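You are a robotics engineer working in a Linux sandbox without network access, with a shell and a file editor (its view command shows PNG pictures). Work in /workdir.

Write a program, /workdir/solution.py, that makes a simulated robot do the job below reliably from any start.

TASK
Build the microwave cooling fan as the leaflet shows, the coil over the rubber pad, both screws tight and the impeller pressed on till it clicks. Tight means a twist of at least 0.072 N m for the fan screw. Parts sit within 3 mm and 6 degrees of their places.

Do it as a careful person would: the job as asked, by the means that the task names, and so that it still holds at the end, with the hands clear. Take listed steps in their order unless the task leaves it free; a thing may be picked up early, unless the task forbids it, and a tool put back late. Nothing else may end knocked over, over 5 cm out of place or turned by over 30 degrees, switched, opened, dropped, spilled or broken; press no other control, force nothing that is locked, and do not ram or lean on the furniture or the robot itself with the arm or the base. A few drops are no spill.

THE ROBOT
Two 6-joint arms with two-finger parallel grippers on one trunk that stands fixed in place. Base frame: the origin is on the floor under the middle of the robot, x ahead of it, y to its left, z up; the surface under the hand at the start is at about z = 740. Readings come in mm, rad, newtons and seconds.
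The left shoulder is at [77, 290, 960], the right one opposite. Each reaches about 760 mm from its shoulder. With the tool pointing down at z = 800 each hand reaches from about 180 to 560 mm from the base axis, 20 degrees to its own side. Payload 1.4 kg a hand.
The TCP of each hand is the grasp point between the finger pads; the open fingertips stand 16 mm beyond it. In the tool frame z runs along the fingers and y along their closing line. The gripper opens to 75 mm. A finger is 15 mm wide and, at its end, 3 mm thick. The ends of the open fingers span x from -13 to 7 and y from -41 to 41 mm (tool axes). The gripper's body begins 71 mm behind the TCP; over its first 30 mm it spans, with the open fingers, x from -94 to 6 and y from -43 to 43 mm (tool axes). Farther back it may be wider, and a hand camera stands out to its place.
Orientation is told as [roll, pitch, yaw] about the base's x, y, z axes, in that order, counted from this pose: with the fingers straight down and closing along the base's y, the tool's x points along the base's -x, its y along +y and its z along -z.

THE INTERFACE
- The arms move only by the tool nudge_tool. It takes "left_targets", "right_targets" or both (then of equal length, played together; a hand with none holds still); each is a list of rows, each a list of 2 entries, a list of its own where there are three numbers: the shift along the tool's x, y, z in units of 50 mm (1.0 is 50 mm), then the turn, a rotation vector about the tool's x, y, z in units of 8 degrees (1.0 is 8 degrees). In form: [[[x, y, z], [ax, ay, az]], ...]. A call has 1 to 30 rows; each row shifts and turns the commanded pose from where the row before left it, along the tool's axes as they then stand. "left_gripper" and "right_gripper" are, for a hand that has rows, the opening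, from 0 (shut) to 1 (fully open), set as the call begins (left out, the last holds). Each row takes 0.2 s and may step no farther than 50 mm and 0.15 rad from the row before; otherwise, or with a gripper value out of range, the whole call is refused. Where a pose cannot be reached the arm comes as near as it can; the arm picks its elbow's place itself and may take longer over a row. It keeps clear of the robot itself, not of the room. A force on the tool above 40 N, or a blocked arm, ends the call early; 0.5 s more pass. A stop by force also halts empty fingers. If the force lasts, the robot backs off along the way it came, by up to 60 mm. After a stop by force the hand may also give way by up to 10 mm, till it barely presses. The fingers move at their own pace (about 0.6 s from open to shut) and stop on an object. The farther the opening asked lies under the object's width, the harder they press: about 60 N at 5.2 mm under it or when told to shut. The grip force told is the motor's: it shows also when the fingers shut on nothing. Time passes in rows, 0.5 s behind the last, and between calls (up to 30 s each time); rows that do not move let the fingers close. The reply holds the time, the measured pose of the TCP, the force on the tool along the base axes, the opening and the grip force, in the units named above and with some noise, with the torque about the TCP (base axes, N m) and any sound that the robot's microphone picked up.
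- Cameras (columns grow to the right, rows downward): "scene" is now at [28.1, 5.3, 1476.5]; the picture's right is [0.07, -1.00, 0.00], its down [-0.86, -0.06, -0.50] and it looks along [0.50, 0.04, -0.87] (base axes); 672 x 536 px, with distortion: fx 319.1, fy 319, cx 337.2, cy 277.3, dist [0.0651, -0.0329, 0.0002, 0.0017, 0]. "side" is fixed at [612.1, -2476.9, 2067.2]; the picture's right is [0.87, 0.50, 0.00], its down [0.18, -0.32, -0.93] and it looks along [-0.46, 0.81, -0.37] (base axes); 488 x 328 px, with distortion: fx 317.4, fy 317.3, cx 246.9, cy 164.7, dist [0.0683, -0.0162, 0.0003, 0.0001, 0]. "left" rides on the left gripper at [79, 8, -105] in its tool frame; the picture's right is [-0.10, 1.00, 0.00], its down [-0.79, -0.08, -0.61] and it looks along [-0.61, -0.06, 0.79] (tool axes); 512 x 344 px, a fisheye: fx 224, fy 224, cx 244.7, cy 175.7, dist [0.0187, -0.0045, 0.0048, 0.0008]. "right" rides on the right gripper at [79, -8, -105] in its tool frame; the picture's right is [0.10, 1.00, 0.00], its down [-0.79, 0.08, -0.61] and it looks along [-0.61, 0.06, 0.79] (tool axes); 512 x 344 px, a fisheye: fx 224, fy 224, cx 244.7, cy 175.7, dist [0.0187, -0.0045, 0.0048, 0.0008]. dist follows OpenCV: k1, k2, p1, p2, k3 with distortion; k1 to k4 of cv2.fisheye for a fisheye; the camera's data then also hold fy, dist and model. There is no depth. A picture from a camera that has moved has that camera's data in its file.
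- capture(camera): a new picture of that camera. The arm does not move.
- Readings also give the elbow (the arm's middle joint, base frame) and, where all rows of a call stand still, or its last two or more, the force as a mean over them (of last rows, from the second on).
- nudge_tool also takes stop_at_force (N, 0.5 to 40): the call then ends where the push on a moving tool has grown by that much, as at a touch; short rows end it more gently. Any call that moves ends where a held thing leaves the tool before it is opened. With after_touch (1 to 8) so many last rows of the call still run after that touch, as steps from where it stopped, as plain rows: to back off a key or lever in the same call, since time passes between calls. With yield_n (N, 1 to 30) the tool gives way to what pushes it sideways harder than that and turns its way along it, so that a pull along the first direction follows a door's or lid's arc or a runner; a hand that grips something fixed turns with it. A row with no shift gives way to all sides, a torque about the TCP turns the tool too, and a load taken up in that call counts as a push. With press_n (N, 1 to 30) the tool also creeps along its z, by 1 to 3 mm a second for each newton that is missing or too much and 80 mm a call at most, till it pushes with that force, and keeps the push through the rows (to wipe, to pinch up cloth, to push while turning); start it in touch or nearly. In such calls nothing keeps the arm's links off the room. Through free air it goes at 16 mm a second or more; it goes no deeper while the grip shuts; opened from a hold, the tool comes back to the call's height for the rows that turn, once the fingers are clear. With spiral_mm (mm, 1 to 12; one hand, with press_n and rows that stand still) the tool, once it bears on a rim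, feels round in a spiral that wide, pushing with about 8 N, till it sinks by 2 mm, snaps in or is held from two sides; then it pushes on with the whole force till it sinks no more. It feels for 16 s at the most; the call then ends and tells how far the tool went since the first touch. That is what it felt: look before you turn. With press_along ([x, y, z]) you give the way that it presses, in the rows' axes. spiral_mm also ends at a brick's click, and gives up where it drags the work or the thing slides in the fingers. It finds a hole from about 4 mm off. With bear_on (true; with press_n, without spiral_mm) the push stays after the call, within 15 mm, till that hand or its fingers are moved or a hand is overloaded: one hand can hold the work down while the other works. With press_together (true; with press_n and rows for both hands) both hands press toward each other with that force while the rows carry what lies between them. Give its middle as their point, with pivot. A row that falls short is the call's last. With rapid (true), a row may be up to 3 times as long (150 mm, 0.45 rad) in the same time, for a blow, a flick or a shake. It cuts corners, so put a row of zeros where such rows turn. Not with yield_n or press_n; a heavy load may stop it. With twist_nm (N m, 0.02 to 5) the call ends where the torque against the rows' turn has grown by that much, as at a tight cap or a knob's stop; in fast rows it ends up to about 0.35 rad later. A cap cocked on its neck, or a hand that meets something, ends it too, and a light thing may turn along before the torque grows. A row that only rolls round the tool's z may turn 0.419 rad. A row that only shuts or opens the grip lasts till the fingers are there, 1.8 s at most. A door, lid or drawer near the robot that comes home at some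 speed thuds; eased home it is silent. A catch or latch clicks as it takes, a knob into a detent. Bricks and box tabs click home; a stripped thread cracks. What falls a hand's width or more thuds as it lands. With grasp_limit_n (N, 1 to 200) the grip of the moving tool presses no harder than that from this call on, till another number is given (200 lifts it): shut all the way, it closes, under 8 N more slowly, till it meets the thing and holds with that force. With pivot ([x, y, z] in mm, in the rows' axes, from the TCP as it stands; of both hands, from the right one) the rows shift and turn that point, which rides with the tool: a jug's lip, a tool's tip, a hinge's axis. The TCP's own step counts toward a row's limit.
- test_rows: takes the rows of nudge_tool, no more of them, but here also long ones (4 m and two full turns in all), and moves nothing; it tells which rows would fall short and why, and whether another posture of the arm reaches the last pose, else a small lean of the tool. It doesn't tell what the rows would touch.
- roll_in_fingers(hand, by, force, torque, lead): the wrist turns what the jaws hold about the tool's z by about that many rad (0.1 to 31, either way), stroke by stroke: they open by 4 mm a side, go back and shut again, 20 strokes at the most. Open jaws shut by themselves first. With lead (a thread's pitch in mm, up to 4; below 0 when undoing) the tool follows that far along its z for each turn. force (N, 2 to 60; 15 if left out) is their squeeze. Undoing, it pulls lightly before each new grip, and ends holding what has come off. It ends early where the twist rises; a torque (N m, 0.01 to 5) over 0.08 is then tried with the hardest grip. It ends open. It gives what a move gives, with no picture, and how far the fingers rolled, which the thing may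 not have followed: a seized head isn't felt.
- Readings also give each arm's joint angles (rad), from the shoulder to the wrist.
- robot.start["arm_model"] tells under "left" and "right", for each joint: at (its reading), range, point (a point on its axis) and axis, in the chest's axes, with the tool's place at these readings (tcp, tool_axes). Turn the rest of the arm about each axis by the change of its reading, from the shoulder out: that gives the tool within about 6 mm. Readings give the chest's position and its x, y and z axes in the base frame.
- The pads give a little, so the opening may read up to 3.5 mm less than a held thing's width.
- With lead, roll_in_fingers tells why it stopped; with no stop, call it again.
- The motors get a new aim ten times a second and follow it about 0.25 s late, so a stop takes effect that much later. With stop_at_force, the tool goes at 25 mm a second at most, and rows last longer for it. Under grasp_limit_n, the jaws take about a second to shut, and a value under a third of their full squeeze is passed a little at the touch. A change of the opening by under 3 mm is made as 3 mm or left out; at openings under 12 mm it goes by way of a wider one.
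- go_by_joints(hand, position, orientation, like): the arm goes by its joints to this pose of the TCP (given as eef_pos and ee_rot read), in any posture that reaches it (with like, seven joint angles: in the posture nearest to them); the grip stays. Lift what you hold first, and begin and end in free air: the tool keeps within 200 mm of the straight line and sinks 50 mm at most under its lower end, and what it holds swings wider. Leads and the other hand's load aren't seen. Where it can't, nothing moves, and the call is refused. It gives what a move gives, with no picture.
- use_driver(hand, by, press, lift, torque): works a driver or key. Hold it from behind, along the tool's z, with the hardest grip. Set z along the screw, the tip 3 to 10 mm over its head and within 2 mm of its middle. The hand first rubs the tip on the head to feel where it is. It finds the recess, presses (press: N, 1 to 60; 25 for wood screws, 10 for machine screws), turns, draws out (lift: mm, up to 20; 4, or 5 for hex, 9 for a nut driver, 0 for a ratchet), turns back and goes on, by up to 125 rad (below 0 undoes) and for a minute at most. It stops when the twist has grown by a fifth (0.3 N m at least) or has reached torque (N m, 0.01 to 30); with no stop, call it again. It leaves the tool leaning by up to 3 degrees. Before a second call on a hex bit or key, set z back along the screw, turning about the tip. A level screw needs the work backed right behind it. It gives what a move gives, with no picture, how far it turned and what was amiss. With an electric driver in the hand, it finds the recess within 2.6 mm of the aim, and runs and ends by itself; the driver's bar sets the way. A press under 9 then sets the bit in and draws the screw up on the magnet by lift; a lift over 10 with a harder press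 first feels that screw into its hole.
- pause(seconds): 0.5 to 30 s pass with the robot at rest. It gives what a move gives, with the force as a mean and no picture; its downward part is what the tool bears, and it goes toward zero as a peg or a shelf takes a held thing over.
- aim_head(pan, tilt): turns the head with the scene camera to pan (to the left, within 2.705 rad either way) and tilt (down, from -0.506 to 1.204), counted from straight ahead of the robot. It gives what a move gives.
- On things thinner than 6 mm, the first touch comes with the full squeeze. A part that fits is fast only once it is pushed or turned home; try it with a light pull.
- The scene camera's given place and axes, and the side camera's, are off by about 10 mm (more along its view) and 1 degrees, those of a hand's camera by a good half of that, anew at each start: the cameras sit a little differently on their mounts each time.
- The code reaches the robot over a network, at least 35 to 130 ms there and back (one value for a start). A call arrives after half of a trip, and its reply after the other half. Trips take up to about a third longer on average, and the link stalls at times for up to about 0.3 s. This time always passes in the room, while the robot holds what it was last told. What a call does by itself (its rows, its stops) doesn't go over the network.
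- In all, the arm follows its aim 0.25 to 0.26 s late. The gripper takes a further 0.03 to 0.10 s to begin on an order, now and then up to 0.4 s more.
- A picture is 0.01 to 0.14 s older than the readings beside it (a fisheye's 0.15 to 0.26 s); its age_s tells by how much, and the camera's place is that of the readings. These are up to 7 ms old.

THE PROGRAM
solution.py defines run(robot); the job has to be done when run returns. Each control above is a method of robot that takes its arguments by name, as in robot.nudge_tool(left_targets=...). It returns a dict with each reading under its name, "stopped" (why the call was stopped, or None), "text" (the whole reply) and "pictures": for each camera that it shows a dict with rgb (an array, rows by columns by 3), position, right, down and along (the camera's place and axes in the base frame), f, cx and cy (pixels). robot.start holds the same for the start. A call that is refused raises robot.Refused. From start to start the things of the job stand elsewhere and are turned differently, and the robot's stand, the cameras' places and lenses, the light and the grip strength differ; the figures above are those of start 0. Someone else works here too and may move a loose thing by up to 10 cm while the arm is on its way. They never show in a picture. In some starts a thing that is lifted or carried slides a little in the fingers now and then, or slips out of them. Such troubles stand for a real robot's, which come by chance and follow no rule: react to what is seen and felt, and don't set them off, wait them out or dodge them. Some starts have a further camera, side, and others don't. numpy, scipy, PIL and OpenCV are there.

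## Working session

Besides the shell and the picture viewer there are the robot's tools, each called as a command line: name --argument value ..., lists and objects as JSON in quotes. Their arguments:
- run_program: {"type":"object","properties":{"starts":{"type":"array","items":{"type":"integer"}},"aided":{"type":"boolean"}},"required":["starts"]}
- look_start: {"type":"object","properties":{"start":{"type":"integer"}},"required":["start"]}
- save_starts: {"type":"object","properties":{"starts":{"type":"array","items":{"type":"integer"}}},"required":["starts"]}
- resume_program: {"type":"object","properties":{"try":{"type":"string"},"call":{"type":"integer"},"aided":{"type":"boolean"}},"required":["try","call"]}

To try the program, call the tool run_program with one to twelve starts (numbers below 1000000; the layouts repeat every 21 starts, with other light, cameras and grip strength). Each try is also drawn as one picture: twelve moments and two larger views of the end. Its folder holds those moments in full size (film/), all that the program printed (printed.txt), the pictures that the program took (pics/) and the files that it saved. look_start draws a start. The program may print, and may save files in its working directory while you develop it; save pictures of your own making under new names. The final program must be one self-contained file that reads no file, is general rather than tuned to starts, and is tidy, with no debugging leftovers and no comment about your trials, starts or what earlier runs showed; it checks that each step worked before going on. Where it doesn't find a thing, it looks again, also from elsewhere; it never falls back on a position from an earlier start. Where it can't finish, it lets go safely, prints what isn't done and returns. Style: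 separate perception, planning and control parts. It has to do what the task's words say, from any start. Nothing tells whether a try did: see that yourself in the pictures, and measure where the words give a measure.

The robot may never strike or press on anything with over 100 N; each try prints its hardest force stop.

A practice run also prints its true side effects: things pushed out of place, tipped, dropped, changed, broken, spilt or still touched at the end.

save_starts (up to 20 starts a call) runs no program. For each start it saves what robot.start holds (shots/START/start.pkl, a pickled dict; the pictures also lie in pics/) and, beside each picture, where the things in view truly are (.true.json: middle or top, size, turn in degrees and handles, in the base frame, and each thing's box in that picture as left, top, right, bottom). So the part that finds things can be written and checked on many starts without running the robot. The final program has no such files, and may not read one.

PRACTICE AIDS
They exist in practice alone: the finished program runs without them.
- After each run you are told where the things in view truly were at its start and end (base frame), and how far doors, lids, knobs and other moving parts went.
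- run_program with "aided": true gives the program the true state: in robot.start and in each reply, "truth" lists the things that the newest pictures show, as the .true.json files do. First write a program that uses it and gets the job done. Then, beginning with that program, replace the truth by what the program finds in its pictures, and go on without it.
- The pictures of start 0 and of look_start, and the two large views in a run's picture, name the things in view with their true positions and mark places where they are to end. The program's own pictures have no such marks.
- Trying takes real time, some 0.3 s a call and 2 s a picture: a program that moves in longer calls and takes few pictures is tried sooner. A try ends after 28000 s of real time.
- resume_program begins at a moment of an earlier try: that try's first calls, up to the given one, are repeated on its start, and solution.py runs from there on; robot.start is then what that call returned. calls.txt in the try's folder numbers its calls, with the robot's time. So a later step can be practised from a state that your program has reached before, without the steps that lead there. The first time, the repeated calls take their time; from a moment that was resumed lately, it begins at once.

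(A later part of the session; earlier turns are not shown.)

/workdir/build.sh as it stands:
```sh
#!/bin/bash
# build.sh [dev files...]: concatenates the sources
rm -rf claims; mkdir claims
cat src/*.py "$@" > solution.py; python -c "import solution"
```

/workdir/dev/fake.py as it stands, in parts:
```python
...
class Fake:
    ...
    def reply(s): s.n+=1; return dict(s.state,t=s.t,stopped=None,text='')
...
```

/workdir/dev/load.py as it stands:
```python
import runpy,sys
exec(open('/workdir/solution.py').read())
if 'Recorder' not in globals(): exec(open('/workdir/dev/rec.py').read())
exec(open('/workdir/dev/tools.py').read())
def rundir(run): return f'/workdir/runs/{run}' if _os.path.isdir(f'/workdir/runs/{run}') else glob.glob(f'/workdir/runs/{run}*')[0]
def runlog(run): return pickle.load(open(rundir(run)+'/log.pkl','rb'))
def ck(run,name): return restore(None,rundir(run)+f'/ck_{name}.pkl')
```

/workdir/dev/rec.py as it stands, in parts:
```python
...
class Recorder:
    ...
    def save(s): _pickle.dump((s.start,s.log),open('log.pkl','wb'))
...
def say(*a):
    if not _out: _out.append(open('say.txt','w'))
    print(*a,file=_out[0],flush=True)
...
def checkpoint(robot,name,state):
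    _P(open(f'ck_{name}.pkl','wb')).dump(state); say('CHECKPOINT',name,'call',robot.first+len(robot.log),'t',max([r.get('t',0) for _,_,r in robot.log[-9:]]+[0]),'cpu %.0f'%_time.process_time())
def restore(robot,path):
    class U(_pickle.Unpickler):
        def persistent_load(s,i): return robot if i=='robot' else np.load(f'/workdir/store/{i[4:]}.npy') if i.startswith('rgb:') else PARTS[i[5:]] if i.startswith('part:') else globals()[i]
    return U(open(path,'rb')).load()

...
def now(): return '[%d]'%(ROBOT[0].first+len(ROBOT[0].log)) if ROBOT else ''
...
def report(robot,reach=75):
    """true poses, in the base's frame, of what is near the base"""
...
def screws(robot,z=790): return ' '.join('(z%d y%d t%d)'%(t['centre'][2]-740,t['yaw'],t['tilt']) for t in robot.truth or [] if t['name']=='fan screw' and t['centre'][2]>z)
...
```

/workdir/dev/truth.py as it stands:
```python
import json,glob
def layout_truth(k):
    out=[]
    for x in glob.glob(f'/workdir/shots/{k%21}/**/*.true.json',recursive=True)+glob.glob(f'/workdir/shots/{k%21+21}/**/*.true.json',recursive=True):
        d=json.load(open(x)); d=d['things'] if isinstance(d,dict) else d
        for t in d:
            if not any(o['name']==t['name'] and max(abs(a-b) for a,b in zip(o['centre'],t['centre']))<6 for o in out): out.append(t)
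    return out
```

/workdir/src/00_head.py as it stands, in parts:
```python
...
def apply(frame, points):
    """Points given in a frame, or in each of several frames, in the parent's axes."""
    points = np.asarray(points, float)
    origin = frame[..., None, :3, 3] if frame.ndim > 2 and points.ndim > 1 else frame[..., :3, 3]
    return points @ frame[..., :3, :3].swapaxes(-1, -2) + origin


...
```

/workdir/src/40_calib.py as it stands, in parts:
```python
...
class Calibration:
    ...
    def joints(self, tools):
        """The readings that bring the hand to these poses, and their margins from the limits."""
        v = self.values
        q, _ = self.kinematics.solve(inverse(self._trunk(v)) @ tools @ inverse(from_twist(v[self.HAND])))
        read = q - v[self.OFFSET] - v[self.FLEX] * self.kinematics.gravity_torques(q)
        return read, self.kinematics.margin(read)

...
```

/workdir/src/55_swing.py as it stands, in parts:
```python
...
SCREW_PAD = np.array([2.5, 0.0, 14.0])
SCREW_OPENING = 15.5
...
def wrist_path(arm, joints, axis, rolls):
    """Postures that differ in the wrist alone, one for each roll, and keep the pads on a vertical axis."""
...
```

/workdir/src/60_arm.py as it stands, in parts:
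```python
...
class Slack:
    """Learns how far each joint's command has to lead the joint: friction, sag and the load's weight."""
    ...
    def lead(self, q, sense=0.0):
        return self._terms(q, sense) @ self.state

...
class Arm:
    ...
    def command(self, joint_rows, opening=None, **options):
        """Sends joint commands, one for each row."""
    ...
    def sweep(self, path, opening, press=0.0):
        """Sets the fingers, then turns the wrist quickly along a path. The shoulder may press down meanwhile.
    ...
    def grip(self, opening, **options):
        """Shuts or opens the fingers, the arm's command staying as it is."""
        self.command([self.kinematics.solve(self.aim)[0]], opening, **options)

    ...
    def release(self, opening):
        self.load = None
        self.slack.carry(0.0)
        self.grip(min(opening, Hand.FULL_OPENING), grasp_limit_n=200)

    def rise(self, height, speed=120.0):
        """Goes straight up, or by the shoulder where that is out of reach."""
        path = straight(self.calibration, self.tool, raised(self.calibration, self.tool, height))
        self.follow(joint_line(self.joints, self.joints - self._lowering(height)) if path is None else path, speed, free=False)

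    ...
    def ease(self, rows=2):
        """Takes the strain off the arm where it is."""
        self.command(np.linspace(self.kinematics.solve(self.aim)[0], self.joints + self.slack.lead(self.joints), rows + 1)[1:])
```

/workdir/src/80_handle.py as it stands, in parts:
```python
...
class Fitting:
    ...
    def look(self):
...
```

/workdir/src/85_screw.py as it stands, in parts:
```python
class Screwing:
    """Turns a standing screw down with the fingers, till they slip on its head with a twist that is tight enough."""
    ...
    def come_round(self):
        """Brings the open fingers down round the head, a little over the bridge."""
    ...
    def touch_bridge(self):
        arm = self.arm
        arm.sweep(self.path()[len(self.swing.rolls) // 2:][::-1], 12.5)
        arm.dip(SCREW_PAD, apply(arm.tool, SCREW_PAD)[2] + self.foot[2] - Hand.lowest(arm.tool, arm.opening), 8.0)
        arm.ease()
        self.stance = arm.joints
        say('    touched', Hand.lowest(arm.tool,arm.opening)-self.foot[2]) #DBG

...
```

```bash
cd /workdir && cat src/80_handle.py src/85_screw.py src/90_job.py dev/rec.py dev/r2.py dev/r3.py
```

```text
# ======================================================================
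# Control: handling the parts
# ======================================================================

SOFT_SQUEEZE = 10.0
GAP = 5.0


class Gone(Failed):
    """A thing is not where it was last seen."""

    def __init__(self, thing):
        super().__init__(f"the {thing.part.name} is not where it was")
        self.thing = thing


def pick(crew, grasp):
    """Takes a loose thing up. Returns False, with empty fingers, if it lies otherwise than planned for."""
    arm, thing, bench = grasp.arm, grasp.thing, crew.bench
    crew.approach(arm, moved(grasp.tool, PICK_HOVER * UP), grasp.opening)
    planned = thing.frame
    if not bench.follow(thing, arm.photograph(), (9, 24)):
        raise Gone(thing)
    change = to_twist(inverse(planned) @ thing.frame)
    if norm(change[3:]) > 0.2 or norm(change[:3]) > 13:
        return False
    for attempt in range(3):
        in_hand = close_in(bench, grasp)
        error = apply(in_hand, grasp.grip.point) - apply(grasp.in_hand, grasp.grip.point)
        say('   ', now(), 'in hand error', error) #DBG
        if norm(error * (1, 0.6, 0.6)) < 2.0 + 0.8 * attempt:
            break
        arm.rise(16)
    else:
        raise Failed(f"the fingers do not come down round the {thing.part.name}")
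    arm.grip(0, grasp_limit_n=SOFT_SQUEEZE if thing.part.soft else 200)
    load = Load(thing.part, grasp.grip, in_hand)
    say('   ', now(), 'closed %.1f %.1f N'%(arm.opening, arm.squeeze), load.in_hand[:3,3]) #DBG
    if not load.least_opening < arm.opening < grasp.grip.width + 1.5 + 12 * bool(grasp.askew):
        raise Failed(f"the fingers did not get hold of the {thing.part.name}")
    bench.remove(thing)
    arm.take(load)
    arm.rise(PICK_HOVER - 6)
    say('   ', now(), 'lifted %.1f %.1f N'%(arm.opening, arm.squeeze), screws(arm.robot, 752)) #DBG
    if thing.part is SCREW:
        load.settle_screw(arm.photograph())
    return True


def close_in(bench, grasp):
    """Brings the open fingers down round a thing. Returns its pose in the tool's frame."""
    arm, thing = grasp.arm, grasp.thing
    arm.land(arm.hover_for(grasp.tool, GAP * grasp.on_table))
    bench.follow(thing, arm.photograph())
    if arm.trim(grasp.tool, Hand.PAD, 1.0, level=not grasp.on_table) > 4 or not grasp.on_table:
        return inverse(arm.tool) @ thing.frame
    arm.dip(Hand.PAD, apply(grasp.tool, Hand.PAD)[2], 9.0)
    picture = arm.photograph()
    above = Hand.lowest(arm.tool, arm.opening) - Hand.lowest(grasp.tool, arm.opening)
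    say('   ', now(), 'contact above %.1f'%above) #DBG
    if abs(above) < 4:
        thing.frame = along_ray(thing.frame, picture.camera[:3, 3], above)
    bench.follow(thing, picture)
    return inverse(arm.tool) @ thing.frame


def set_down(crew, arm, frame):
    """Puts the load on the table in this pose."""
    load = arm.load
    crew.approach(arm, moved(frame @ inverse(load.in_hand), PLACE_HOVER * UP))
    load.resight(arm.photograph())
    arm.glide(moved(frame @ inverse(load.in_hand), 1.0 * UP), speed=60, press=6.0)
    thing = load.at(arm.tool)
    thing.frame = moved(frame, (thing.frame - frame)[:3, 3] * (1, 1, 0))
    arm.ease()
    arm.release(arm.opening + 18)
    crew.bench.loose.append(thing)
    arm.rise(PICK_HOVER)


class Fitting:
    """Brings the load of an arm onto its guide, and down to its seat."""

    PRESS = 13.0

    def __init__(self, crew, arm, slot, goal):
        self.crew, self.bench, self.arm, self.slot, self.load = crew, crew.bench, arm, slot, arm.load
        self.base = self.bench.base.frame
        self.turned = (inverse(self.base) @ goal)[:3, :3]
        self.sunk = 2.0 if slot.part is SCREW else 3.5
        self.clicked = False

    def tool_for(self, point):
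        """The hand's pose that has the part's origin at this point of the base's frame."""
        return self.base @ pose(self.turned, point) @ inverse(self.load.in_hand)

    @property
    def place(self):
        """The part's pose in the base's frame."""
        return inverse(self.base) @ self.arm.tool @ self.load.in_hand

    @property
    def depth(self):
        return self.slot.entry - self.place[2, 3]

    def look(self):
        picture = self.arm.photograph()
        self.load.resight(picture)
        held = self.load.at(picture.tool)
        self.base = self.bench.sight_base(picture, held)
        if self.base is None:
            raise Gone(self.bench.base)
        for thing in self.bench.built:
            if thing.part is self.slot.guide:
                self.bench.sight_built(picture, self.base, thing, held)
        say('   ', now(), 'look: off entry', self.place[:3,3]-self.bench.entry(self.slot), 'turn', (rotation_vector(self.place[:3,:3]@self.turned.T)*1e3).round(), 'open %.1f'%self.arm.opening, screws(self.arm.robot)) #DBG
        return picture

    def come_over(self):
        """Brings the part over the assembly."""
        self.crew.approach(self.arm, self.tool_for(self.bench.entry(self.slot) * (1, 1, 0) + (self.bench.top + PLACE_HOVER) * UP))
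        self.look()

    def touch_down(self):
        """Lowers the part onto its guide as exactly as may be, and rubs it about if it does not sink."""
        arm, entry = self.arm, self.bench.entry(self.slot)
        over = [self.tool_for(entry * (1, 1, 0) + (self.place[2, 3] - 10) * UP)] * bool(self.depth < -32)
        arm.land(*over, arm.hover_for(self.tool_for(entry), GAP), speed=60)
        self.look()
        goal, origin = self.tool_for(self.bench.entry(self.slot)), self.load.in_hand[:3, 3]
        miss = arm.trim(goal, origin, 0.35, span=POST_X * self.slot.part.keyed)
        arm.dip(origin, apply(goal, origin)[2], self.PRESS)
        say('   ', now(), 'trim miss %.2f dip depth %.1f'%(miss, self.depth), self.place[:3,3]-self.bench.entry(self.slot)) #DBG
        if self.depth < self.sunk:
            arm.rub()
            say('   ', now(), 'rub depth %.1f'%self.depth, self.place[:3,3]-self.bench.entry(self.slot)) #DBG

    def engage(self):
        """Feels for the guide, again and again till the part sinks onto it."""
        arm, slot, load = self.arm, self.slot, self.load
        for attempt in range(7):
            self.touch_down()
            picture = self.look()
            if self.depth > self.sunk and norm((self.place[:3, 3] - self.bench.entry(slot))[:2]) < 3.2:
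                return
            if slot.part is IMPELLER and self.press_home():
                return
            if abs(self.depth) < self.sunk:
                touching = along_ray(load.at(arm.tool).frame, picture.camera[:3, 3], 0.7 * self.depth)
                load.in_hand = inverse(arm.tool) @ touching
            arm.rise(13 + max(self.depth, 0))
        raise Failed(f"the {slot.part.name} does not go onto the {slot.guide.name}")

    def press_home(self):
        """Pushes ever harder. Returns whether the part has clicked."""
        arm = self.arm
        arm.heard = ""
        for force in (10, 16, 22, 28, 33):
            arm.push(force)
            say('   ', now(), 'push', force, self.place[:3,3]-self.slot.frame[:3,3], arm.reply[arm.side+'_ft_force']) #DBG
            if "click" in arm.heard:
                break
        arm.ease(5)
        self.clicked = "click" in arm.heard
        return self.clicked

    def seat(self):
        """Slides the part down its guide, shaking it free where it sticks."""
        arm, slot = self.arm, self.slot
        if slot.part is IMPELLER:
            return self.clicked or self.press_home()
        if slot.part is SCREW:
            return
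        arm.glide(self.tool_for(slot.frame[:3, 3] + UP), speed=50, press=7.0)
        for attempt in range(3):
            say('   ', now(), 'seat', self.place[:3,3]-slot.frame[:3,3], arm.reply[arm.side+'_ft_force']) #DBG
            if self.place[2, 3] < slot.seat + (1.0 if slot.part is BLUE_BRIDGE else 4.0):
                return
            arm.rub()
            arm.push(6.0 + 3 * attempt)
        say('    NOT SEATED') #DBG

    def let_go(self):
        arm = self.arm
        self.look() #DBG
        self.bench.built.append(Thing(self.slot.part, self.slot.frame @ pose(self.turned if self.slot.part is IMPELLER else None)))
        arm.ease()
        arm.release(self.load.grip.width + RELEASE_ROOM)
        arm.rise(max(TABLE_Z + self.bench.top + 12 - Hand.lowest(arm.tool, arm.opening), 25))
        picture = arm.photograph()
        base = self.bench.sight_base(picture)
        if base is not None:
            self.bench.sight_built(picture, base, self.bench.built[-1])


class Screwing:
    """Turns a standing screw down with the fingers, till they slip on its head with a twist that is tight enough."""

    WIDE = 22.0

    def __init__(self, crew, screw):
        self.crew, self.bench, self.screw = crew, crew.bench, screw
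        self.swing = plan_screwing(crew.arms, crew.bench, screw)
        if self.swing is None:
            raise Failed("no hand can turn the screw where it stands")
        self.arm, self.base = self.swing.arm, self.bench.base.frame
        self.stance = None
        say(now(), 'SWING', self.arm.side, self.swing.rolls[[0,-1]], np.array(self.swing.info)) #DBG

    @property
    def foot(self):
        return apply(self.base, np.r_[self.screw.frame[:2, 3], BRIDGE_TOP])

    def look(self):
        picture = self.arm.photograph()
        self.base = self.bench.sight_base(picture)
        if self.base is None:
            raise Gone(self.bench.base)
        self.bench.sight_screw(picture, self.base, self.screw)

    def path(self):
        return wrist_path(self.arm, self.stance, self.foot, self.swing.rolls)

    def come_round(self):
        """Brings the open fingers down round the head, a little over the bridge."""
        arm, tool = self.arm, self.arm.calibration.tool(self.swing.joints)
        self.crew.approach(arm, raised(arm.calibration, tool, 36), self.WIDE)
        self.look()
        tool = moved(tool, self.foot - apply(tool, SCREW_PAD))
        tool = moved(tool, (self.foot[2] + 5.0 - Hand.lowest(tool, SCREW_OPENING)) * UP)
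        arm.land(raised(arm.calibration, tool, 12), tool, speed=60)
        self.stance = arm.joints
        self.look()

    def stroke(self, aim, press=0.0):
        """Goes back with open fingers, grips and turns. Returns the twist that the wrist exerts at the end."""
        arm, path = self.arm, self.path()
        free = arm.sweep(path[path[:, 5] < arm.joints[5] - 0.04][::-1], SCREW_OPENING)
        back = apply(arm.tool, SCREW_PAD) - self.foot #DBG
        twist = arm.sweep(path[1:], aim, press)
        f=lambda v:' '.join('%.1f'%x for x in v) #DBG
        say('   ', now(), 't%.0f'%arm.reply['t'], 'back', f(back), 'end', f(apply(arm.tool, SCREW_PAD) - self.foot), 'aim %.1f held %.1f %.0fN'%(aim,arm.opening,arm.squeeze), 'low %.1f'%(Hand.lowest(arm.tool,arm.opening)-self.foot[2]), 'twist %.3f free %.3f'%(twist,free), screws(arm.robot)) #DBG
        return twist

    def touch_bridge(self):
        arm = self.arm
        arm.sweep(self.path()[len(self.swing.rolls) // 2:][::-1], 12.5)
        arm.dip(SCREW_PAD, apply(arm.tool, SCREW_PAD)[2] + self.foot[2] - Hand.lowest(arm.tool, arm.opening), 8.0)
        arm.ease()
        self.stance = arm.joints
        say('    touched', Hand.lowest(arm.tool,arm.opening)-self.foot[2]) #DBG

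    def run(self):
        self.come_round()
        for _ in range(5):
            self.stroke(6.8, press=6.0)
        self.touch_bridge()
        self.look()
        for count in range(int(90 / np.ptp(self.swing.rolls))):
            self.stroke(6.8)
            heights = [t['centre'][2] - 740 for t in self.arm.robot.truth if t['name'] == 'fan screw' and t['centre'][2] > 790]
            if count % 6 == 5:
                self.touch_bridge()
                self.look()
                if not heights or count > 16 and heights[0] > 80: raise Failed('no progress')
                if heights[0] < 73:
                    if getattr(self, 'home', 0): break
                    self.home = 1
        for aim in SQUEEZES:
            self.stroke(aim)
        self.arm.release(self.WIDE - 4)
        self.arm.rise(42)
        self.look()


# ======================================================================
# The job
# ======================================================================

def fetch(crew, slot):
    """Gets a part for this slot into a hand. Returns the arm and the pose in which the part is to end."""
    bench = crew.bench
    for _ in range(8):
        if not any(thing.part is slot.part for thing in bench.loose):
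            crew.seek(slot.part)
        transfer = plan_fetch(crew.arms, bench, slot)
        if transfer is None:
            raise Failed(f"no {slot.part.name} lies within reach")
        grasp = transfer.grasp
        say(now(), 'PLAN', slot.part.name, grasp.arm.side, 'relay' if transfer.relay else '', 'cost %.1f'%transfer.cost, grasp.thing.middle, 'tilt %.2f %.2f'%(np.pi-lean(grasp.tool), np.pi-lean(transfer.goal@inverse(grasp.in_hand))), 'J6 %.1f'%grasp.arm.calibration.joints(transfer.goal@inverse(grasp.in_hand))[0][5], 'grip', grasp.grip.width) #DBG
        try:
            if not pick(crew, grasp):
                continue
        except Gone:
            say('  GONE') #DBG
            bench.remove(grasp.thing)
            crew.seek(slot.part, grasp.thing.middle)
            continue
        if not transfer.relay:
            return grasp.arm, transfer.goal
        set_down(crew, grasp.arm, transfer.goal)
    raise Failed(f"the {slot.part.name} could not be taken up")


def fill(crew, slot):
    arm, goal = fetch(crew, slot)
    fitting = Fitting(crew, arm, slot, goal)
    fitting.come_over()
    fitting.engage()
    fitting.seat()
    fitting.let_go()

import pickle as _pickle, zlib as _zlib, os as _os, time as _time
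np.set_printoptions(precision=2,suppress=True,linewidth=170)
class Recorder:
    def __init__(s,robot): s._r=robot; s.start=robot.start; s.Refused=robot.Refused; s.log=[]; s.first=0; s.truth=robot.start.get('truth'); s.all=[]; s.note()
    def note(s):
        for t in s.truth or []:
            s.all=[o for o in s.all if o['name']!=t['name'] or norm(np.array(o['centre'])-t['centre'])>6]+[t]
    def __getattr__(s,name):
        def call(**k):
            r=getattr(s._r,name)(**k); s.log.append((name,k,{a:b for a,b in r.items() if a not in('pictures',)}))
            extra=[l for l in r['text'].split('\n') if l and 'joints allow' not in l and not l.startswith(('left_','right_','chest','head','t:','truth','The truth'))]
            if extra and name!='capture': say('    >>',now(),name,' | '.join(extra)[:330])
            if r.get('truth'): s.truth=r['truth']; s.note()
            return r
        return call
    def save(s): _pickle.dump((s.start,s.log),open('log.pkl','wb'))
def true_things(truth,name):
    truth=truth['things'] if isinstance(truth,dict) else truth
    return [planar(*t['centre'][:2],np.radians(t['yaw'])) for t in truth if t['name']==name]
_out=[]
def say(*a):
    if not _out: _out.append(open('say.txt','w'))
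    print(*a,file=_out[0],flush=True)
PARTS={p.name:p for p in list(globals().values()) if isinstance(p,Part)}
class _P(_pickle.Pickler):
    def persistent_id(s,o):
        if isinstance(o,Recorder): return 'robot'
        if isinstance(o,type) and globals().get(o.__name__) is o and o.__module__==Recorder.__module__: return o.__name__
        if 'PARTS' in globals() and isinstance(o,Part): return 'part:'+o.name
        if isinstance(o,np.ndarray) and o.dtype==np.uint8 and o.ndim==3 and o.size>3e5:
            h='%08x%08x'%(_zlib.crc32(o.tobytes()),_zlib.adler32(o.tobytes())); p=f'/workdir/store/{h}.npy'
            if not _os.path.exists(p): np.save(p,o)
            return 'rgb:'+h
    def reducer_override(s,o):
        if type(o).__module__==Recorder.__module__ and not isinstance(o,type) and hasattr(o,'__dict__') and not callable(o):
            return _copyreg._reconstructor,(type(o),object,None),{k:v for k,v in vars(o).items() if k not in('tones','clear','skin','ball','reply','heard')}|({'heard':''} if hasattr(o,'heard') else {})
        return NotImplemented
import copyreg as _copyreg
def checkpoint(robot,name,state):
    _P(open(f'ck_{name}.pkl','wb')).dump(state); say('CHECKPOINT',name,'call',robot.first+len(robot.log),'t',max([r.get('t',0) for _,_,r in robot.log[-9:]]+[0]),'cpu %.0f'%_time.process_time())
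def restore(robot,path):
    class U(_pickle.Unpickler):
        def persistent_load(s,i): return robot if i=='robot' else np.load(f'/workdir/store/{i[4:]}.npy') if i.startswith('rgb:') else PARTS[i[5:]] if i.startswith('part:') else globals()[i]
    return U(open(path,'rb')).load()

import os as _os
def claim():
    for i in range(99):
        try: _os.mkdir(f'/workdir/claims/{i}'); return i
        except FileExistsError: pass

DBG=[]; SEEN=[]; ROBOT=[]
def now(): return '[%d]'%(ROBOT[0].first+len(ROBOT[0].log)) if ROBOT else ''
def seen(tag,sight,fit,before,*more):
    if not ROBOT: return
    d=fit.frame[:3,3]-before[:3,3]; r=rotation_vector(fit.frame[:3,:3]@before[:3,:3].T)
    say('  ~',now(),tag,'q%.2f n%d'%(fit.quality,fit.count),'d',d.round(1),(r*1e3).round().astype(int),*more)
    im=draw([(sight,fit.frame)],size=300,pad=14); cv2.putText(im,now()+tag,(2,12),0,.42,(0,0,255),1); _os.makedirs('seen',exist_ok=True); SEEN.append(tag); n='seen/%04d_%03d'%(ROBOT[0].first+len(ROBOT[0].log),len(SEEN)); cv2.imwrite(n+'.jpg',im); _P(open(n+'.pkl','wb')).dump((tag,sight,fit,before))
def draw(items,scale=4,pad=12,size=None,gamma=.7,flip=True):
    """items: (sight, frame)"""
    pts=[s.edges(M)[1:] for s,M in items]; rgb=items[0][0].picture.rgb
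    A=np.vstack([p for p,_ in pts]+[np.empty((0,2))])
    if not len(A): A=np.array([[0,0],[512,344]])
    lo=np.maximum(A.min(0)-pad,0).astype(int); hi=np.minimum(A.max(0)+pad,[512,344]).astype(int)
    if size: scale=size/(hi-lo).max()
    im=cv2.resize((255*(rgb[lo[1]:hi[1],lo[0]:hi[0],::-1]/255.)**gamma).astype(np.uint8),None,fx=scale,fy=scale,interpolation=cv2.INTER_CUBIC)
    for (px,n),col in zip(pts,[(0,255,0),(255,0,255),(255,255,0),(0,0,255)]*9):
        for p,m in zip((px-lo+.5)*scale-.5,n):
            t=np.array([m[1],-m[0]])*1.5; cv2.line(im,tuple(np.rint((p-t)*8).astype(int)),tuple(np.rint((p+t)*8).astype(int)),col,1,cv2.LINE_AA,3)
    return np.ascontiguousarray(im[::-1,::-1]) if flip else im

NAMES={'rubber grommet':GROMMET,'brass spacer':SPACER,'thrust collar':COLLAR,'flat bearing bridge':FLAT_BRIDGE,'blue bearing bridge':BLUE_BRIDGE,'fan rotor':ROTOR,'fan stator':STATOR,'fan impeller':IMPELLER,'fan screw':SCREW,'fan base':BASE}
def report(robot,reach=75):
    """true poses, in the base's frame, of what is near the base"""
    B=[t for t in robot.truth or [] if t['name']=='fan base']
    if not B: return say('   truth: no base in view')
    F=inverse(planar(*B[0]['centre'][:2],np.radians(B[0]['yaw']))); out=[]
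    for t in robot.truth:
        p=apply(F,t['centre'])
        if norm(p[:2])<reach and t is not B[0]: out.append('%s(%.0f %.0f %.0f y%d t%d)'%(t['name'].split()[-1],*p,(t['yaw']-B[0]['yaw']+180)%360-180,t['tilt']))
    say('   truth: base',B[0]['centre'],B[0]['yaw'],B[0]['tilt'],*out)
def screws(robot,z=790): return ' '.join('(z%d y%d t%d)'%(t['centre'][2]-740,t['yaw'],t['tilt']) for t in robot.truth or [] if t['name']=='fan screw' and t['centre'][2]>z)
SQUEEZES=[14,20,20]
def run(robot):
    robot=Recorder(robot); ROBOT.append(robot); k=claim(); crew=Crew(robot)
    try:
        crew.wake()
        if k==0: trunk(robot,crew)
        crew.glance(); crew.tour(); checkpoint(robot,'0',crew)
        say('missing',[p.name for p in Bench.SEARCH_ORDER if crew.bench.missing(p)])
        for i,slot in enumerate(LEAFLET):
            fill(crew,slot); report(robot); checkpoint(robot,str(i+1),crew)
            if slot.part is SCREW:
                SQUEEZES[:]=[14,20,20,26,32,40,50,60] if i==11 and k%2 else [14,20,20]
                Screwing(crew,crew.bench.built[-1]).run(); report(robot); checkpoint(robot,str(i+1)+'t',crew)
    except Failed as e: say('FAILED',e); report(robot)
    finally: checkpoint(robot,'end',crew); robot.save()
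def trunk(robot,crew):
    arm=crew.arms[1]; out=[]
    for y in (-200,-100,0,80):
        for yaw in (-.9,0,.9,1.8):
            for z,pitch in ((757,0),(757,.4),(900,0)):
                goals=[tool_pose((x,y,z),yaw,pitch) for x in range(330,120,-10)]
                rows=[]; at=arm.aim
                for g in goals:
                    t=to_twist(inverse(at)@g); rows.append([(t[:3]/50).tolist(),(t[3:]/np.radians(8)).tolist()]); at=g
                try: out.append((y,yaw,z,pitch,robot._r.test_rows(right_targets=rows)['text']))
                except Exception as e: out.append((y,yaw,z,pitch,str(e)))
                robot.first+=1
    _pickle.dump(out,open('trunk.pkl','wb'))
SQUEEZES=[14,20,20]
def run(robot):
    robot=Recorder(robot); ROBOT.append(robot); k=claim(); crew=Crew(robot)
    try:
        crew.wake(); crew.glance(); crew.tour(); checkpoint(robot,'0',crew)
        say('missing',[p.name for p in Bench.SEARCH_ORDER if crew.bench.missing(p)], 'claim',k)
        crew.bench.built=[Thing(s.part,s.frame) for s in LEAFLET[:9]]
        LEAFLET[9]=Slot(BLUE_BRIDGE,BASE,0,POST_TOP+1.2,68)
        for i,slot in list(enumerate(LEAFLET))[9:11]:
            fill(crew,slot); report(robot); checkpoint(robot,str(i+1),crew)
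            if slot.part is SCREW:
                SQUEEZES[:]=[7.5,7.5,6.8,6.8,6,6,6]+[5.2,5.2,5.2,4.4,4.4,4.4,3.6,3.6,3.6,0,0,0,0]*(k%2)
                Screwing(crew,crew.bench.built[-1]).run(); report(robot); checkpoint(robot,str(i+1)+'t',crew)
    except Failed as e: say('FAILED',e); report(robot)
    finally: checkpoint(robot,'end',crew); robot.save()
```

```bash
cd /workdir && ls runs | tail -14; cat dev/sl.sh; for d in runs/021_*; do echo $d; grep -h CHECKPOINT $d/say.txt | tail -3; grep -h FAILED $d/say.txt; tail -2 $d/calls.txt | cut -c1-150; done; ls dev; cat dev/p12.py
```

```text
019_start8
019_start9
020_start1
020_start3
020_start5
020_start7
020_start8
020_start9
021_start1
021_start10
021_start3
021_start4
021_start5
021_start7
#!/bin/bash
# sl.sh RUN FROM TO [grep -v pattern]: log between two patterns
awk -v a="$2" -v b="$3" '$0~a{p=1} p{print} p&&b!=""&&$0~b{exit}' runs/$1/say.txt | grep -v "${4:-^  ~}" | sed 's/  */ /g' | cut -c1-${W:-140}
runs/021_start1
CHECKPOINT 10 call 96 t 212.1 cpu 29
CHECKPOINT 11 call 192 t 433.7 cpu 50
CHECKPOINT end call 269 t 627.1 cpu 54
FAILED the right arm was stopped: stopped in row 9 (right hand): the held thing left the tool; the commanded pose is now the measured one
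268 624.9 s nudge_tool
269 627.1 s nudge_tool
runs/021_start10
CHECKPOINT 0 call 71 t 146.4 cpu 28
CHECKPOINT 10 call 94 t 195.8 cpu 29
CHECKPOINT end call 124 t 273.6 cpu 39
FAILED no screw lies within reach
123 273.6 s nudge_tool
124 273.7 s capture
runs/021_start3
CHECKPOINT 0 call 70 t 145.7 cpu 27
CHECKPOINT end call 143 t 289.4 cpu 30
FAILED the blue bridge does not go onto the base
142 287.6 s capture
143 289.4 s nudge_tool
runs/021_start4
CHECKPOINT end call 54 t 104.9 cpu 10
FAILED there is no free way for the arm
53 100.4 s capture
54 104.9 s nudge_tool
runs/021_start5
CHECKPOINT 0 call 68 t 138.5 cpu 29
CHECKPOINT end call 68 t 138.5 cpu 30
FAILED there is no free way for the arm
67 138.5 s nudge_tool
68 138.6 s capture
runs/021_start7
CHECKPOINT 10 call 95 t 195.1 cpu 29
CHECKPOINT 11 call 141 t 274.7 cpu 42
CHECKPOINT end call 171 t 347.8 cpu 43
FAILED the right arm was stopped: stopped in row 4 (right hand): the held thing left the tool; the commanded pose is now the measured one
170 346.5 s nudge_tool
171 347.8 s nudge_tool
calib.py
d2.py
d3.py
d4.py
d5.py
dims1.py
e1.py
e2.py
e3.py
e4.py
e5.py
e6.py
e7.py
e8.py
ed.py
fake.py
g1.py
g2.py
g3.py
j2.py
jl.py
kin0.py
lib0.py
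load.py
p1.py
p10.py
p11.py
p12.py
p2.py
p3.py
p4.py
p5.py
p6.py
p7.py
p8.py
p9.py
r1.py
r2.py
r3.py
rec.py
s1.py
sl.sh
st.py
tools.py
tr.py
truth.py
vis0.py
x0.py
xp.py
exec(open('/workdir/dev/load.py').read()); exec(open('/workdir/dev/truth.py').read())
def crews():
    for r in sorted(glob.glob('runs/0[12][90]_start*')):
        c=ck(r[5:],'0'); yield r[5:],c.bench,c.pictures
    for k in (0,2,4,6,10):
        arms,b,T=ck(f'016_start{k}','bench'); A,P,_=ck(f'016_start{k}','survey')
        for p in P: p.arm=arms[p.arm.side]; p._values=None
        yield f'016_start{k}',b,P
for name,b,P in crews():
    k=int(name.split('start')[1]); b.loose=[t for t in b.loose if t.part is not SCREW]; DBG.clear(); b.find(SCREW,P)
    T=[t for t in layout_truth(k) if t['name']=='fan screw']; off=np.array([t['centre'] for t in layout_truth(k) if t['name']=='fan base'][0][:2])-b.base.frame[:2,3]
    out=[]
    for _,score,q,th in DBG:
        d=[norm(th.middle[:2]+off-t['centre'][:2]) for t in T] or [99]; i=np.argmin(d)
        e=wrap(np.arctan2(th.frame[1,2],th.frame[0,2])-np.radians(T[i]['yaw']),np.pi) if d[i]<18 else 9
        out.append('%s%s(s%.2f q%.2f%s)'%('*' if th in b.loose else '','T' if d[i]<18 else 'f',score,q,' e%.2f'%e if d[i]<18 else ''))
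    print(name,len(T),*out,flush=True)
```

```bash
cd /workdir && grep -v '^  ~' runs/021_start1/say.txt | tail -48 | sed 's/  */ /g' | cut -c1-175; echo; grep -v '^  ~' runs/021_start7/say.txt | tail -16 | sed 's/  */ /g' | cut -c1-175
```

```text
 [178] lifted 7.8 57.9 N (z28 y152 t80)
 [181] look: off entry [-2.26 -1.65 42.75] turn [-19. -7. -4.] open 7.8 (z125 y58 t3)
 land [182] [-1.6 0.57 0.62]
 [183] look: off entry [ 2.25 -2.39 5.13] turn [25. 8. 0.] open 7.8 (z87 y58 t3)
 wrist [184] left [ 0. -14. 31.] short [0. 1.2 5.9] lead [ 1. 18. 11.]
 wrist [185] left [0. 0. 7.] short [-0. -0. -0.7] lead [ 1. -0. 15.]
 [186] trim miss 0.18 dip depth 6.6 [-0.7 -0.38 -6.7 ]
 [187] look: off entry [-1.03 0.09 -7.5 ] turn [ 36. 28. -25.] open 7.8 (z75 y57 t0)
 [188] look: off entry [-1.06 0.09 -8.06] turn [ 36. 24. -25.] open 7.8 (z75 y57 t0)
 truth: base [462.0, -37.0, 776.0] -91.0 0 bridge(0 -2 74 y0 t0) screw(-22 -2 75 y148 t0)
CHECKPOINT 11 call 192 t 433.7 cpu 50
[192] SWING right [-0.75 0.65] [0. 0. 2.8 2.82 0.85]
 land [196] [-0.14 0.36 1.86]
 [199] t454 back -1.5 -2.0 8.9 end -0.2 -1.4 8.8 aim 6.8 held 7.6 38N low 4.8 twist 0.156 free 0.128 (z75 y-27 t0)
 [201] t460 back 0.9 0.0 8.1 end 2.6 -1.7 7.8 aim 6.8 held 7.8 40N low 3.7 twist 0.213 free 0.121 (z75 y-109 t0)
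 [203] t465 back 0.9 -0.2 7.6 end 2.1 -1.7 7.3 aim 6.8 held 7.8 38N low 3.3 twist 0.119 free 0.126 (z75 y168 t0)
 [205] t471 back -0.3 -1.7 7.2 end 0.4 -1.7 6.8 aim 6.8 held 7.8 40N low 2.8 twist 0.110 free 0.082 (z75 y86 t0)
 [207] t477 back -0.4 -0.9 7.2 end 0.4 -1.6 6.7 aim 6.8 held 8.1 14N low 2.6 twist 0.172 free 0.109 (z74 y9 t0)
 touched 0.43667549730162136
 [213] t487 back -1.5 -2.4 4.0 end -1.7 -0.8 4.5 aim 6.8 held 8.1 11N low 0.5 twist 0.091 free 0.152 (z74 y-73 t0)
 [215] t493 back 0.7 0.2 4.8 end 1.6 -1.2 5.4 aim 6.8 held 8.4 11N low 1.3 twist 0.170 free 0.148 (z74 y-151 t0)
 [217] t499 back -0.1 -0.3 5.2 end 1.0 -1.2 5.4 aim 6.8 held 8.4 9N low 1.4 twist 0.169 free 0.132 (z74 y132 t0)
 [219] t505 back 0.6 -0.3 5.5 end 1.0 -1.4 5.7 aim 6.8 held 8.4 9N low 1.6 twist 0.160 free 0.114 (z74 y55 t0)
 [221] t510 back 0.2 -0.3 5.7 end 1.5 -1.3 6.2 aim 6.8 held 8.4 10N low 2.1 twist 0.109 free 0.121 (z74 y-21 t0)
 [223] t516 back 0.2 -0.1 6.0 end 1.7 -1.5 6.4 aim 6.8 held 8.4 9N low 2.3 twist 0.135 free 0.109 (z73 y-98 t0)
 touched 0.6111251124724504
 [229] t527 back -3.1 -2.0 4.0 end -1.8 -0.6 4.6 aim 6.8 held 8.4 9N low 0.6 twist 0.198 free 0.179 (z73 y-173 t0)
 [231] t532 back 0.7 0.2 4.9 end 0.8 -1.1 5.2 aim 6.8 held 8.4 9N low 1.1 twist 0.181 free 0.118 (z73 y108 t0)
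 [233] t538 back -1.0 -0.2 5.2 end -0.3 -0.9 5.8 aim 6.8 held 8.4 10N low 1.7 twist 0.156 free 0.143 (z73 y29 t0)
 [235] t544 back -0.7 -0.0 5.9 end 0.4 -1.2 6.3 aim 6.8 held 8.4 10N low 2.3 twist 0.171 free 0.114 (z73 y-50 t0)
 [237] t550 back -1.1 -1.2 5.8 end -1.0 -0.9 6.5 aim 6.8 held 8.1 8N low 2.4 twist 0.151 free 0.122 (z73 y-121 t0)
 [239] t555 back -0.5 -1.4 6.6 end -0.8 -1.0 6.9 aim 6.8 held 7.8 10N low 2.8 twist 0.143 free 0.125 (z72 y160 t0)
 touched 0.5021691594052982
 [245] t566 back -3.3 -2.3 4.1 end -2.1 -1.0 4.7 aim 6.8 held 7.8 38N low 0.6 twist 0.189 free 0.138 (z72 y77 t0)
 [247] t572 back -1.9 -1.0 4.7 end 0.2 -1.9 4.6 aim 6.8 held 7.8 39N low 0.5 twist 0.207 free 0.102 (z72 y-3 t0)
 [249] t577 back -0.1 -1.6 5.0 end 0.3 -1.8 5.1 aim 6.8 held 8.1 14N low 1.0 twist 0.127 free 0.088 (z72 y-82 t0)
 [251] t583 back -2.4 -2.7 5.1 end -2.1 -1.2 5.6 aim 6.8 held 8.1 9N low 1.6 twist 0.135 free 0.140 (z72 y-158 t0)
 [253] t589 back -0.6 -1.5 5.8 end -0.2 -1.3 6.0 aim 6.8 held 8.1 12N low 1.9 twist 0.135 free 0.105 (z71 y118 t0)
 [255] t594 back -1.3 -1.3 5.9 end -0.6 -1.5 6.0 aim 6.8 held 7.8 11N low 1.9 twist 0.118 free 0.126 (z71 y37 t0)
 touched 0.6243245377094127
 [261] t605 back -1.9 -1.0 4.5 end -0.4 -1.3 4.7 aim 7.5 held 7.8 37N low 0.6 twist 0.155 free 0.153 (z71 y-44 t0)
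 [263] t611 back -1.9 -1.3 4.8 end -1.1 -0.9 5.1 aim 7.5 held 8.1 5N low 1.0 twist 0.125 free 0.169 (z71 y-115 t0)
 [265] t616 back -2.6 -2.2 4.7 end -2.2 -0.5 5.1 aim 6.8 held 7.8 9N low 1.0 twist 0.126 free 0.142 (z71 y166 t0)
 [267] t622 back -2.9 -1.1 5.2 end -1.4 -0.6 5.1 aim 6.8 held 8.1 13N low 1.0 twist 0.093 free 0.139 (z71 y85 t0)
 >> [269] nudge_tool stopped in row 9 (right hand): the held thing left the tool; the commanded pose is now the measured one
FAILED the right arm was stopped: stopped in row 9 (right hand): the held thing left the tool; the commanded pose is now the measured one
 truth: base [462.0, -37.0, 776.0] -91.0 0 bridge(0 -2 74 y0 t0) screw(-23 -2 71 y156 t0)
CHECKPOINT end call 269 t 627.1 cpu 54

 land [144] [-1.2 -0.12 0.46]
 [147] t289 back 2.3 0.7 10.3 end -1.9 -3.7 8.7 aim 6.8 held 8.3 11N low 5.0 twist 0.157 free 0.090 (z75 y-133 t0)
 [149] t295 back 2.0 0.1 9.3 end -1.6 -3.9 7.7 aim 6.8 held 8.3 8N low 3.9 twist 0.137 free 0.085 (z75 y160 t0)
 [151] t301 back 0.3 -1.6 6.0 end -1.7 -2.6 4.8 aim 6.8 held 8.5 8N low 1.1 twist 0.139 free 0.096 (z75 y91 t0)
 [153] t306 back 0.1 -1.6 6.0 end -1.6 -2.4 5.3 aim 6.8 held 7.8 36N low 1.5 twist 0.120 free 0.103 (z75 y17 t0)
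 [155] t312 back 1.2 -1.1 6.6 end -1.4 -3.2 6.1 aim 6.8 held 7.8 33N low 2.3 twist 0.101 free 0.114 (z75 y-57 t0)
 touched 1.2913481706460743
 [161] t322 back 2.4 1.2 6.3 end -1.6 -2.4 6.0 aim 6.8 held 7.8 33N low 2.3 twist 0.119 free 0.091 (z74 y-132 t0)
 [163] t327 back 0.4 0.1 6.8 end -1.3 -1.5 6.5 aim 6.8 held 7.8 33N low 2.8 twist 0.131 free 0.074 (z74 y156 t0)
 [165] t333 back 1.2 -0.2 7.3 end -1.9 -2.6 7.2 aim 6.8 held 7.8 33N low 3.4 twist 0.092 free 0.137 (z74 y81 t0)
 [167] t338 back 2.8 0.2 7.8 end -1.9 -3.2 7.6 aim 6.8 held 7.8 32N low 3.9 twist 0.116 free 0.088 (z74 y9 t0)
 [169] t344 back 3.7 0.7 8.8 end -1.9 -3.7 8.2 aim 6.8 held 7.7 34N low 4.4 twist 0.110 free 0.099 (z74 y-64 t0)
 >> [171] nudge_tool stopped in row 4 (right hand): the held thing left the tool; the commanded pose is now the measured one
FAILED the right arm was stopped: stopped in row 4 (right hand): the held thing left the tool; the commanded pose is now the measured one
 truth: base [488.0, -106.0, 776.0] 95.0 0 bridge(1 -2 74 y1 t0) screw(-22 -3 74 y-160 t0)
CHECKPOINT end call 171 t 347.8 cpu 43
```

```bash
cd /workdir && cat > dev/r4.py <<'EOF'
def run(robot):
    robot=Recorder(robot); ROBOT.append(robot); robot.first=269
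    crew=restore(robot,'/workdir/runs/021_start1/ck_end.pkl')
    try:
        s=Screwing(crew,crew.bench.built[-1]); arm=s.arm
        for a in crew.arms: a.reply=robot.start
        arm.release(18); arm.rise(42)
        s.come_round(); s.touch_bridge(); s.look()
        for limit in (None,15,200,200):
            path=s.path(); 
            s.arm.sweep(path[path[:, 5] < arm.joints[5] - 0.04][::-1][:4], SCREW_OPENING)
            if limit: arm.grip(0,grasp_limit_n=limit); arm.grip(0)
            r0=arm.joints[5]; rolls=r0+np.arange(0,0.4,0.012)
            fine=wrist_path(arm,arm.joints,apply(arm.tool,SCREW_PAD),rolls); way=np.sign(fine[-1]-fine[0])
            say('LIMIT',limit,arm.opening,arm.squeeze)
            for q in fine[1:(10 if limit is None else None)]:
                c=q+arm.slack.lead(q,way)
                try: arm.command([c])
                except Failed as e: say('  stop',e); break
                w=fine[-1]-fine[0]
                say(now(),'cmd %.3f got %.3f'%(q[5]-r0,arm.joints[5]-r0),'lag',((q-arm.joints)*1e3).round()[3:],'tw %.3f'%((Slack.STIFFNESS*(q-arm.joints)*w)[3:].sum()/w[5]),'M',arm.reply[arm.side+'_moment'],'pad',(apply(arm.tool,SCREW_PAD)-s.foot).round(1),'%.1f %.0fN'%(arm.opening,arm.squeeze),screws(robot))
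            arm.ease(); arm.release(SCREW_OPENING)
            s.touch_bridge()
        arm.release(18); arm.rise(42); s.look()
    except Failed as e: say('FAILED',e); report(robot)
    finally: checkpoint(robot,'end',crew); robot.save()
EOF
./build.sh dev/rec.py dev/r4.py; (sed -i "s/runs\/0\[12\]\[90\]_start\*')):/runs\/0[12][901]_start*\/ck_0.pkl')):\n        r=r[:-9]\n        if r[5:8] not in ('019','020','021'): continue/" dev/p12.py; timeout 1500 python dev/p12.py > /tmp/p12.txt 2>&1 &)
```

```text
(no output)
```

resume_program --try "021_start1" --call 269 --aided true

```text
start 1: the program ran to its end; ended at 768 s after 128 calls; force stops 0; side effects: none; picture: runs/022_start1/film.png
truly, at the start (base frame, mm): fan base middle [462.0, -37.0, 776.0], turned -91.0 degrees; rubber grommet middle [271.0, -81.0, 745.0], turned -16.0 degrees; brass spacer middle [360.0, -179.0, 745.0], turned -62.0 degrees; brass spacer middle [370.0, 218.0, 745.0], turned 91.0 degrees; rubber grommet middle [249.0, -10.0, 745.0], turned -174.0 degrees; brass spacer middle [370.0, 108.0, 745.0], turned 52.0 degrees; brass spacer middle [272.0, 249.0, 745.0], turned 45.0 degrees; flat bearing bridge middle [350.0, 290.0, 744.0], turned -164.0 degrees; fan rotor middle [305.0, 163.0, 781.0], turned 53.0 degrees; fan stator middle [338.0, -3.0, 754.0], turned 166.0 degrees; blue bearing bridge middle [231.0, 125.0, 746.0], turned -88.0 degrees; thrust collar middle [333.0, -88.0, 745.0], turned -10.0 degrees; fan impeller middle [523.0, -188.0, 753.0], turned 81.0 degrees; fan screw middle [369.0, -134.0, 744.0], turned -176.0 degrees; fan screw middle [428.0, -185.0, 744.0], turned 96.0 degrees; stator rest middle [446.0, 260.0, 745.0], turned -90.0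 degrees
truly, at the end (base frame, mm): fan base middle [462.0, -37.0, 776.0], turned -91.0 degrees; rubber grommet middle [271.0, -81.0, 745.0], turned -16.0 degrees; brass spacer middle [360.0, -179.0, 745.0], turned -62.0 degrees; brass spacer middle [370.0, 218.0, 745.0], turned 91.0 degrees; rubber grommet middle [249.0, -10.0, 745.0], turned -174.0 degrees; brass spacer middle [367.0, 114.0, 745.0], turned 53.0 degrees; brass spacer middle [272.0, 249.0, 745.0], turned 45.0 degrees; flat bearing bridge middle [350.0, 290.0, 744.0], turned -164.0 degrees; fan rotor middle [305.0, 163.0, 781.0], turned 53.0 degrees; fan stator middle [338.0, -3.0, 754.0], turned 166.0 degrees; blue bearing bridge middle [459.0, -37.0, 814.0], turned -92.0 degrees; thrust collar middle [333.0, -88.0, 745.0], turned -10.0 degrees; fan impeller middle [523.0, -188.0, 753.0], turned 81.0 degrees; fan screw middle [369.0, -134.0, 744.0], turned -176.0 degrees; fan screw middle [460.0, -14.0, 811.0], turned 35.0 degrees; rotor block middle [502.0, 140.0, 749.0], turned -90.0 degrees
```

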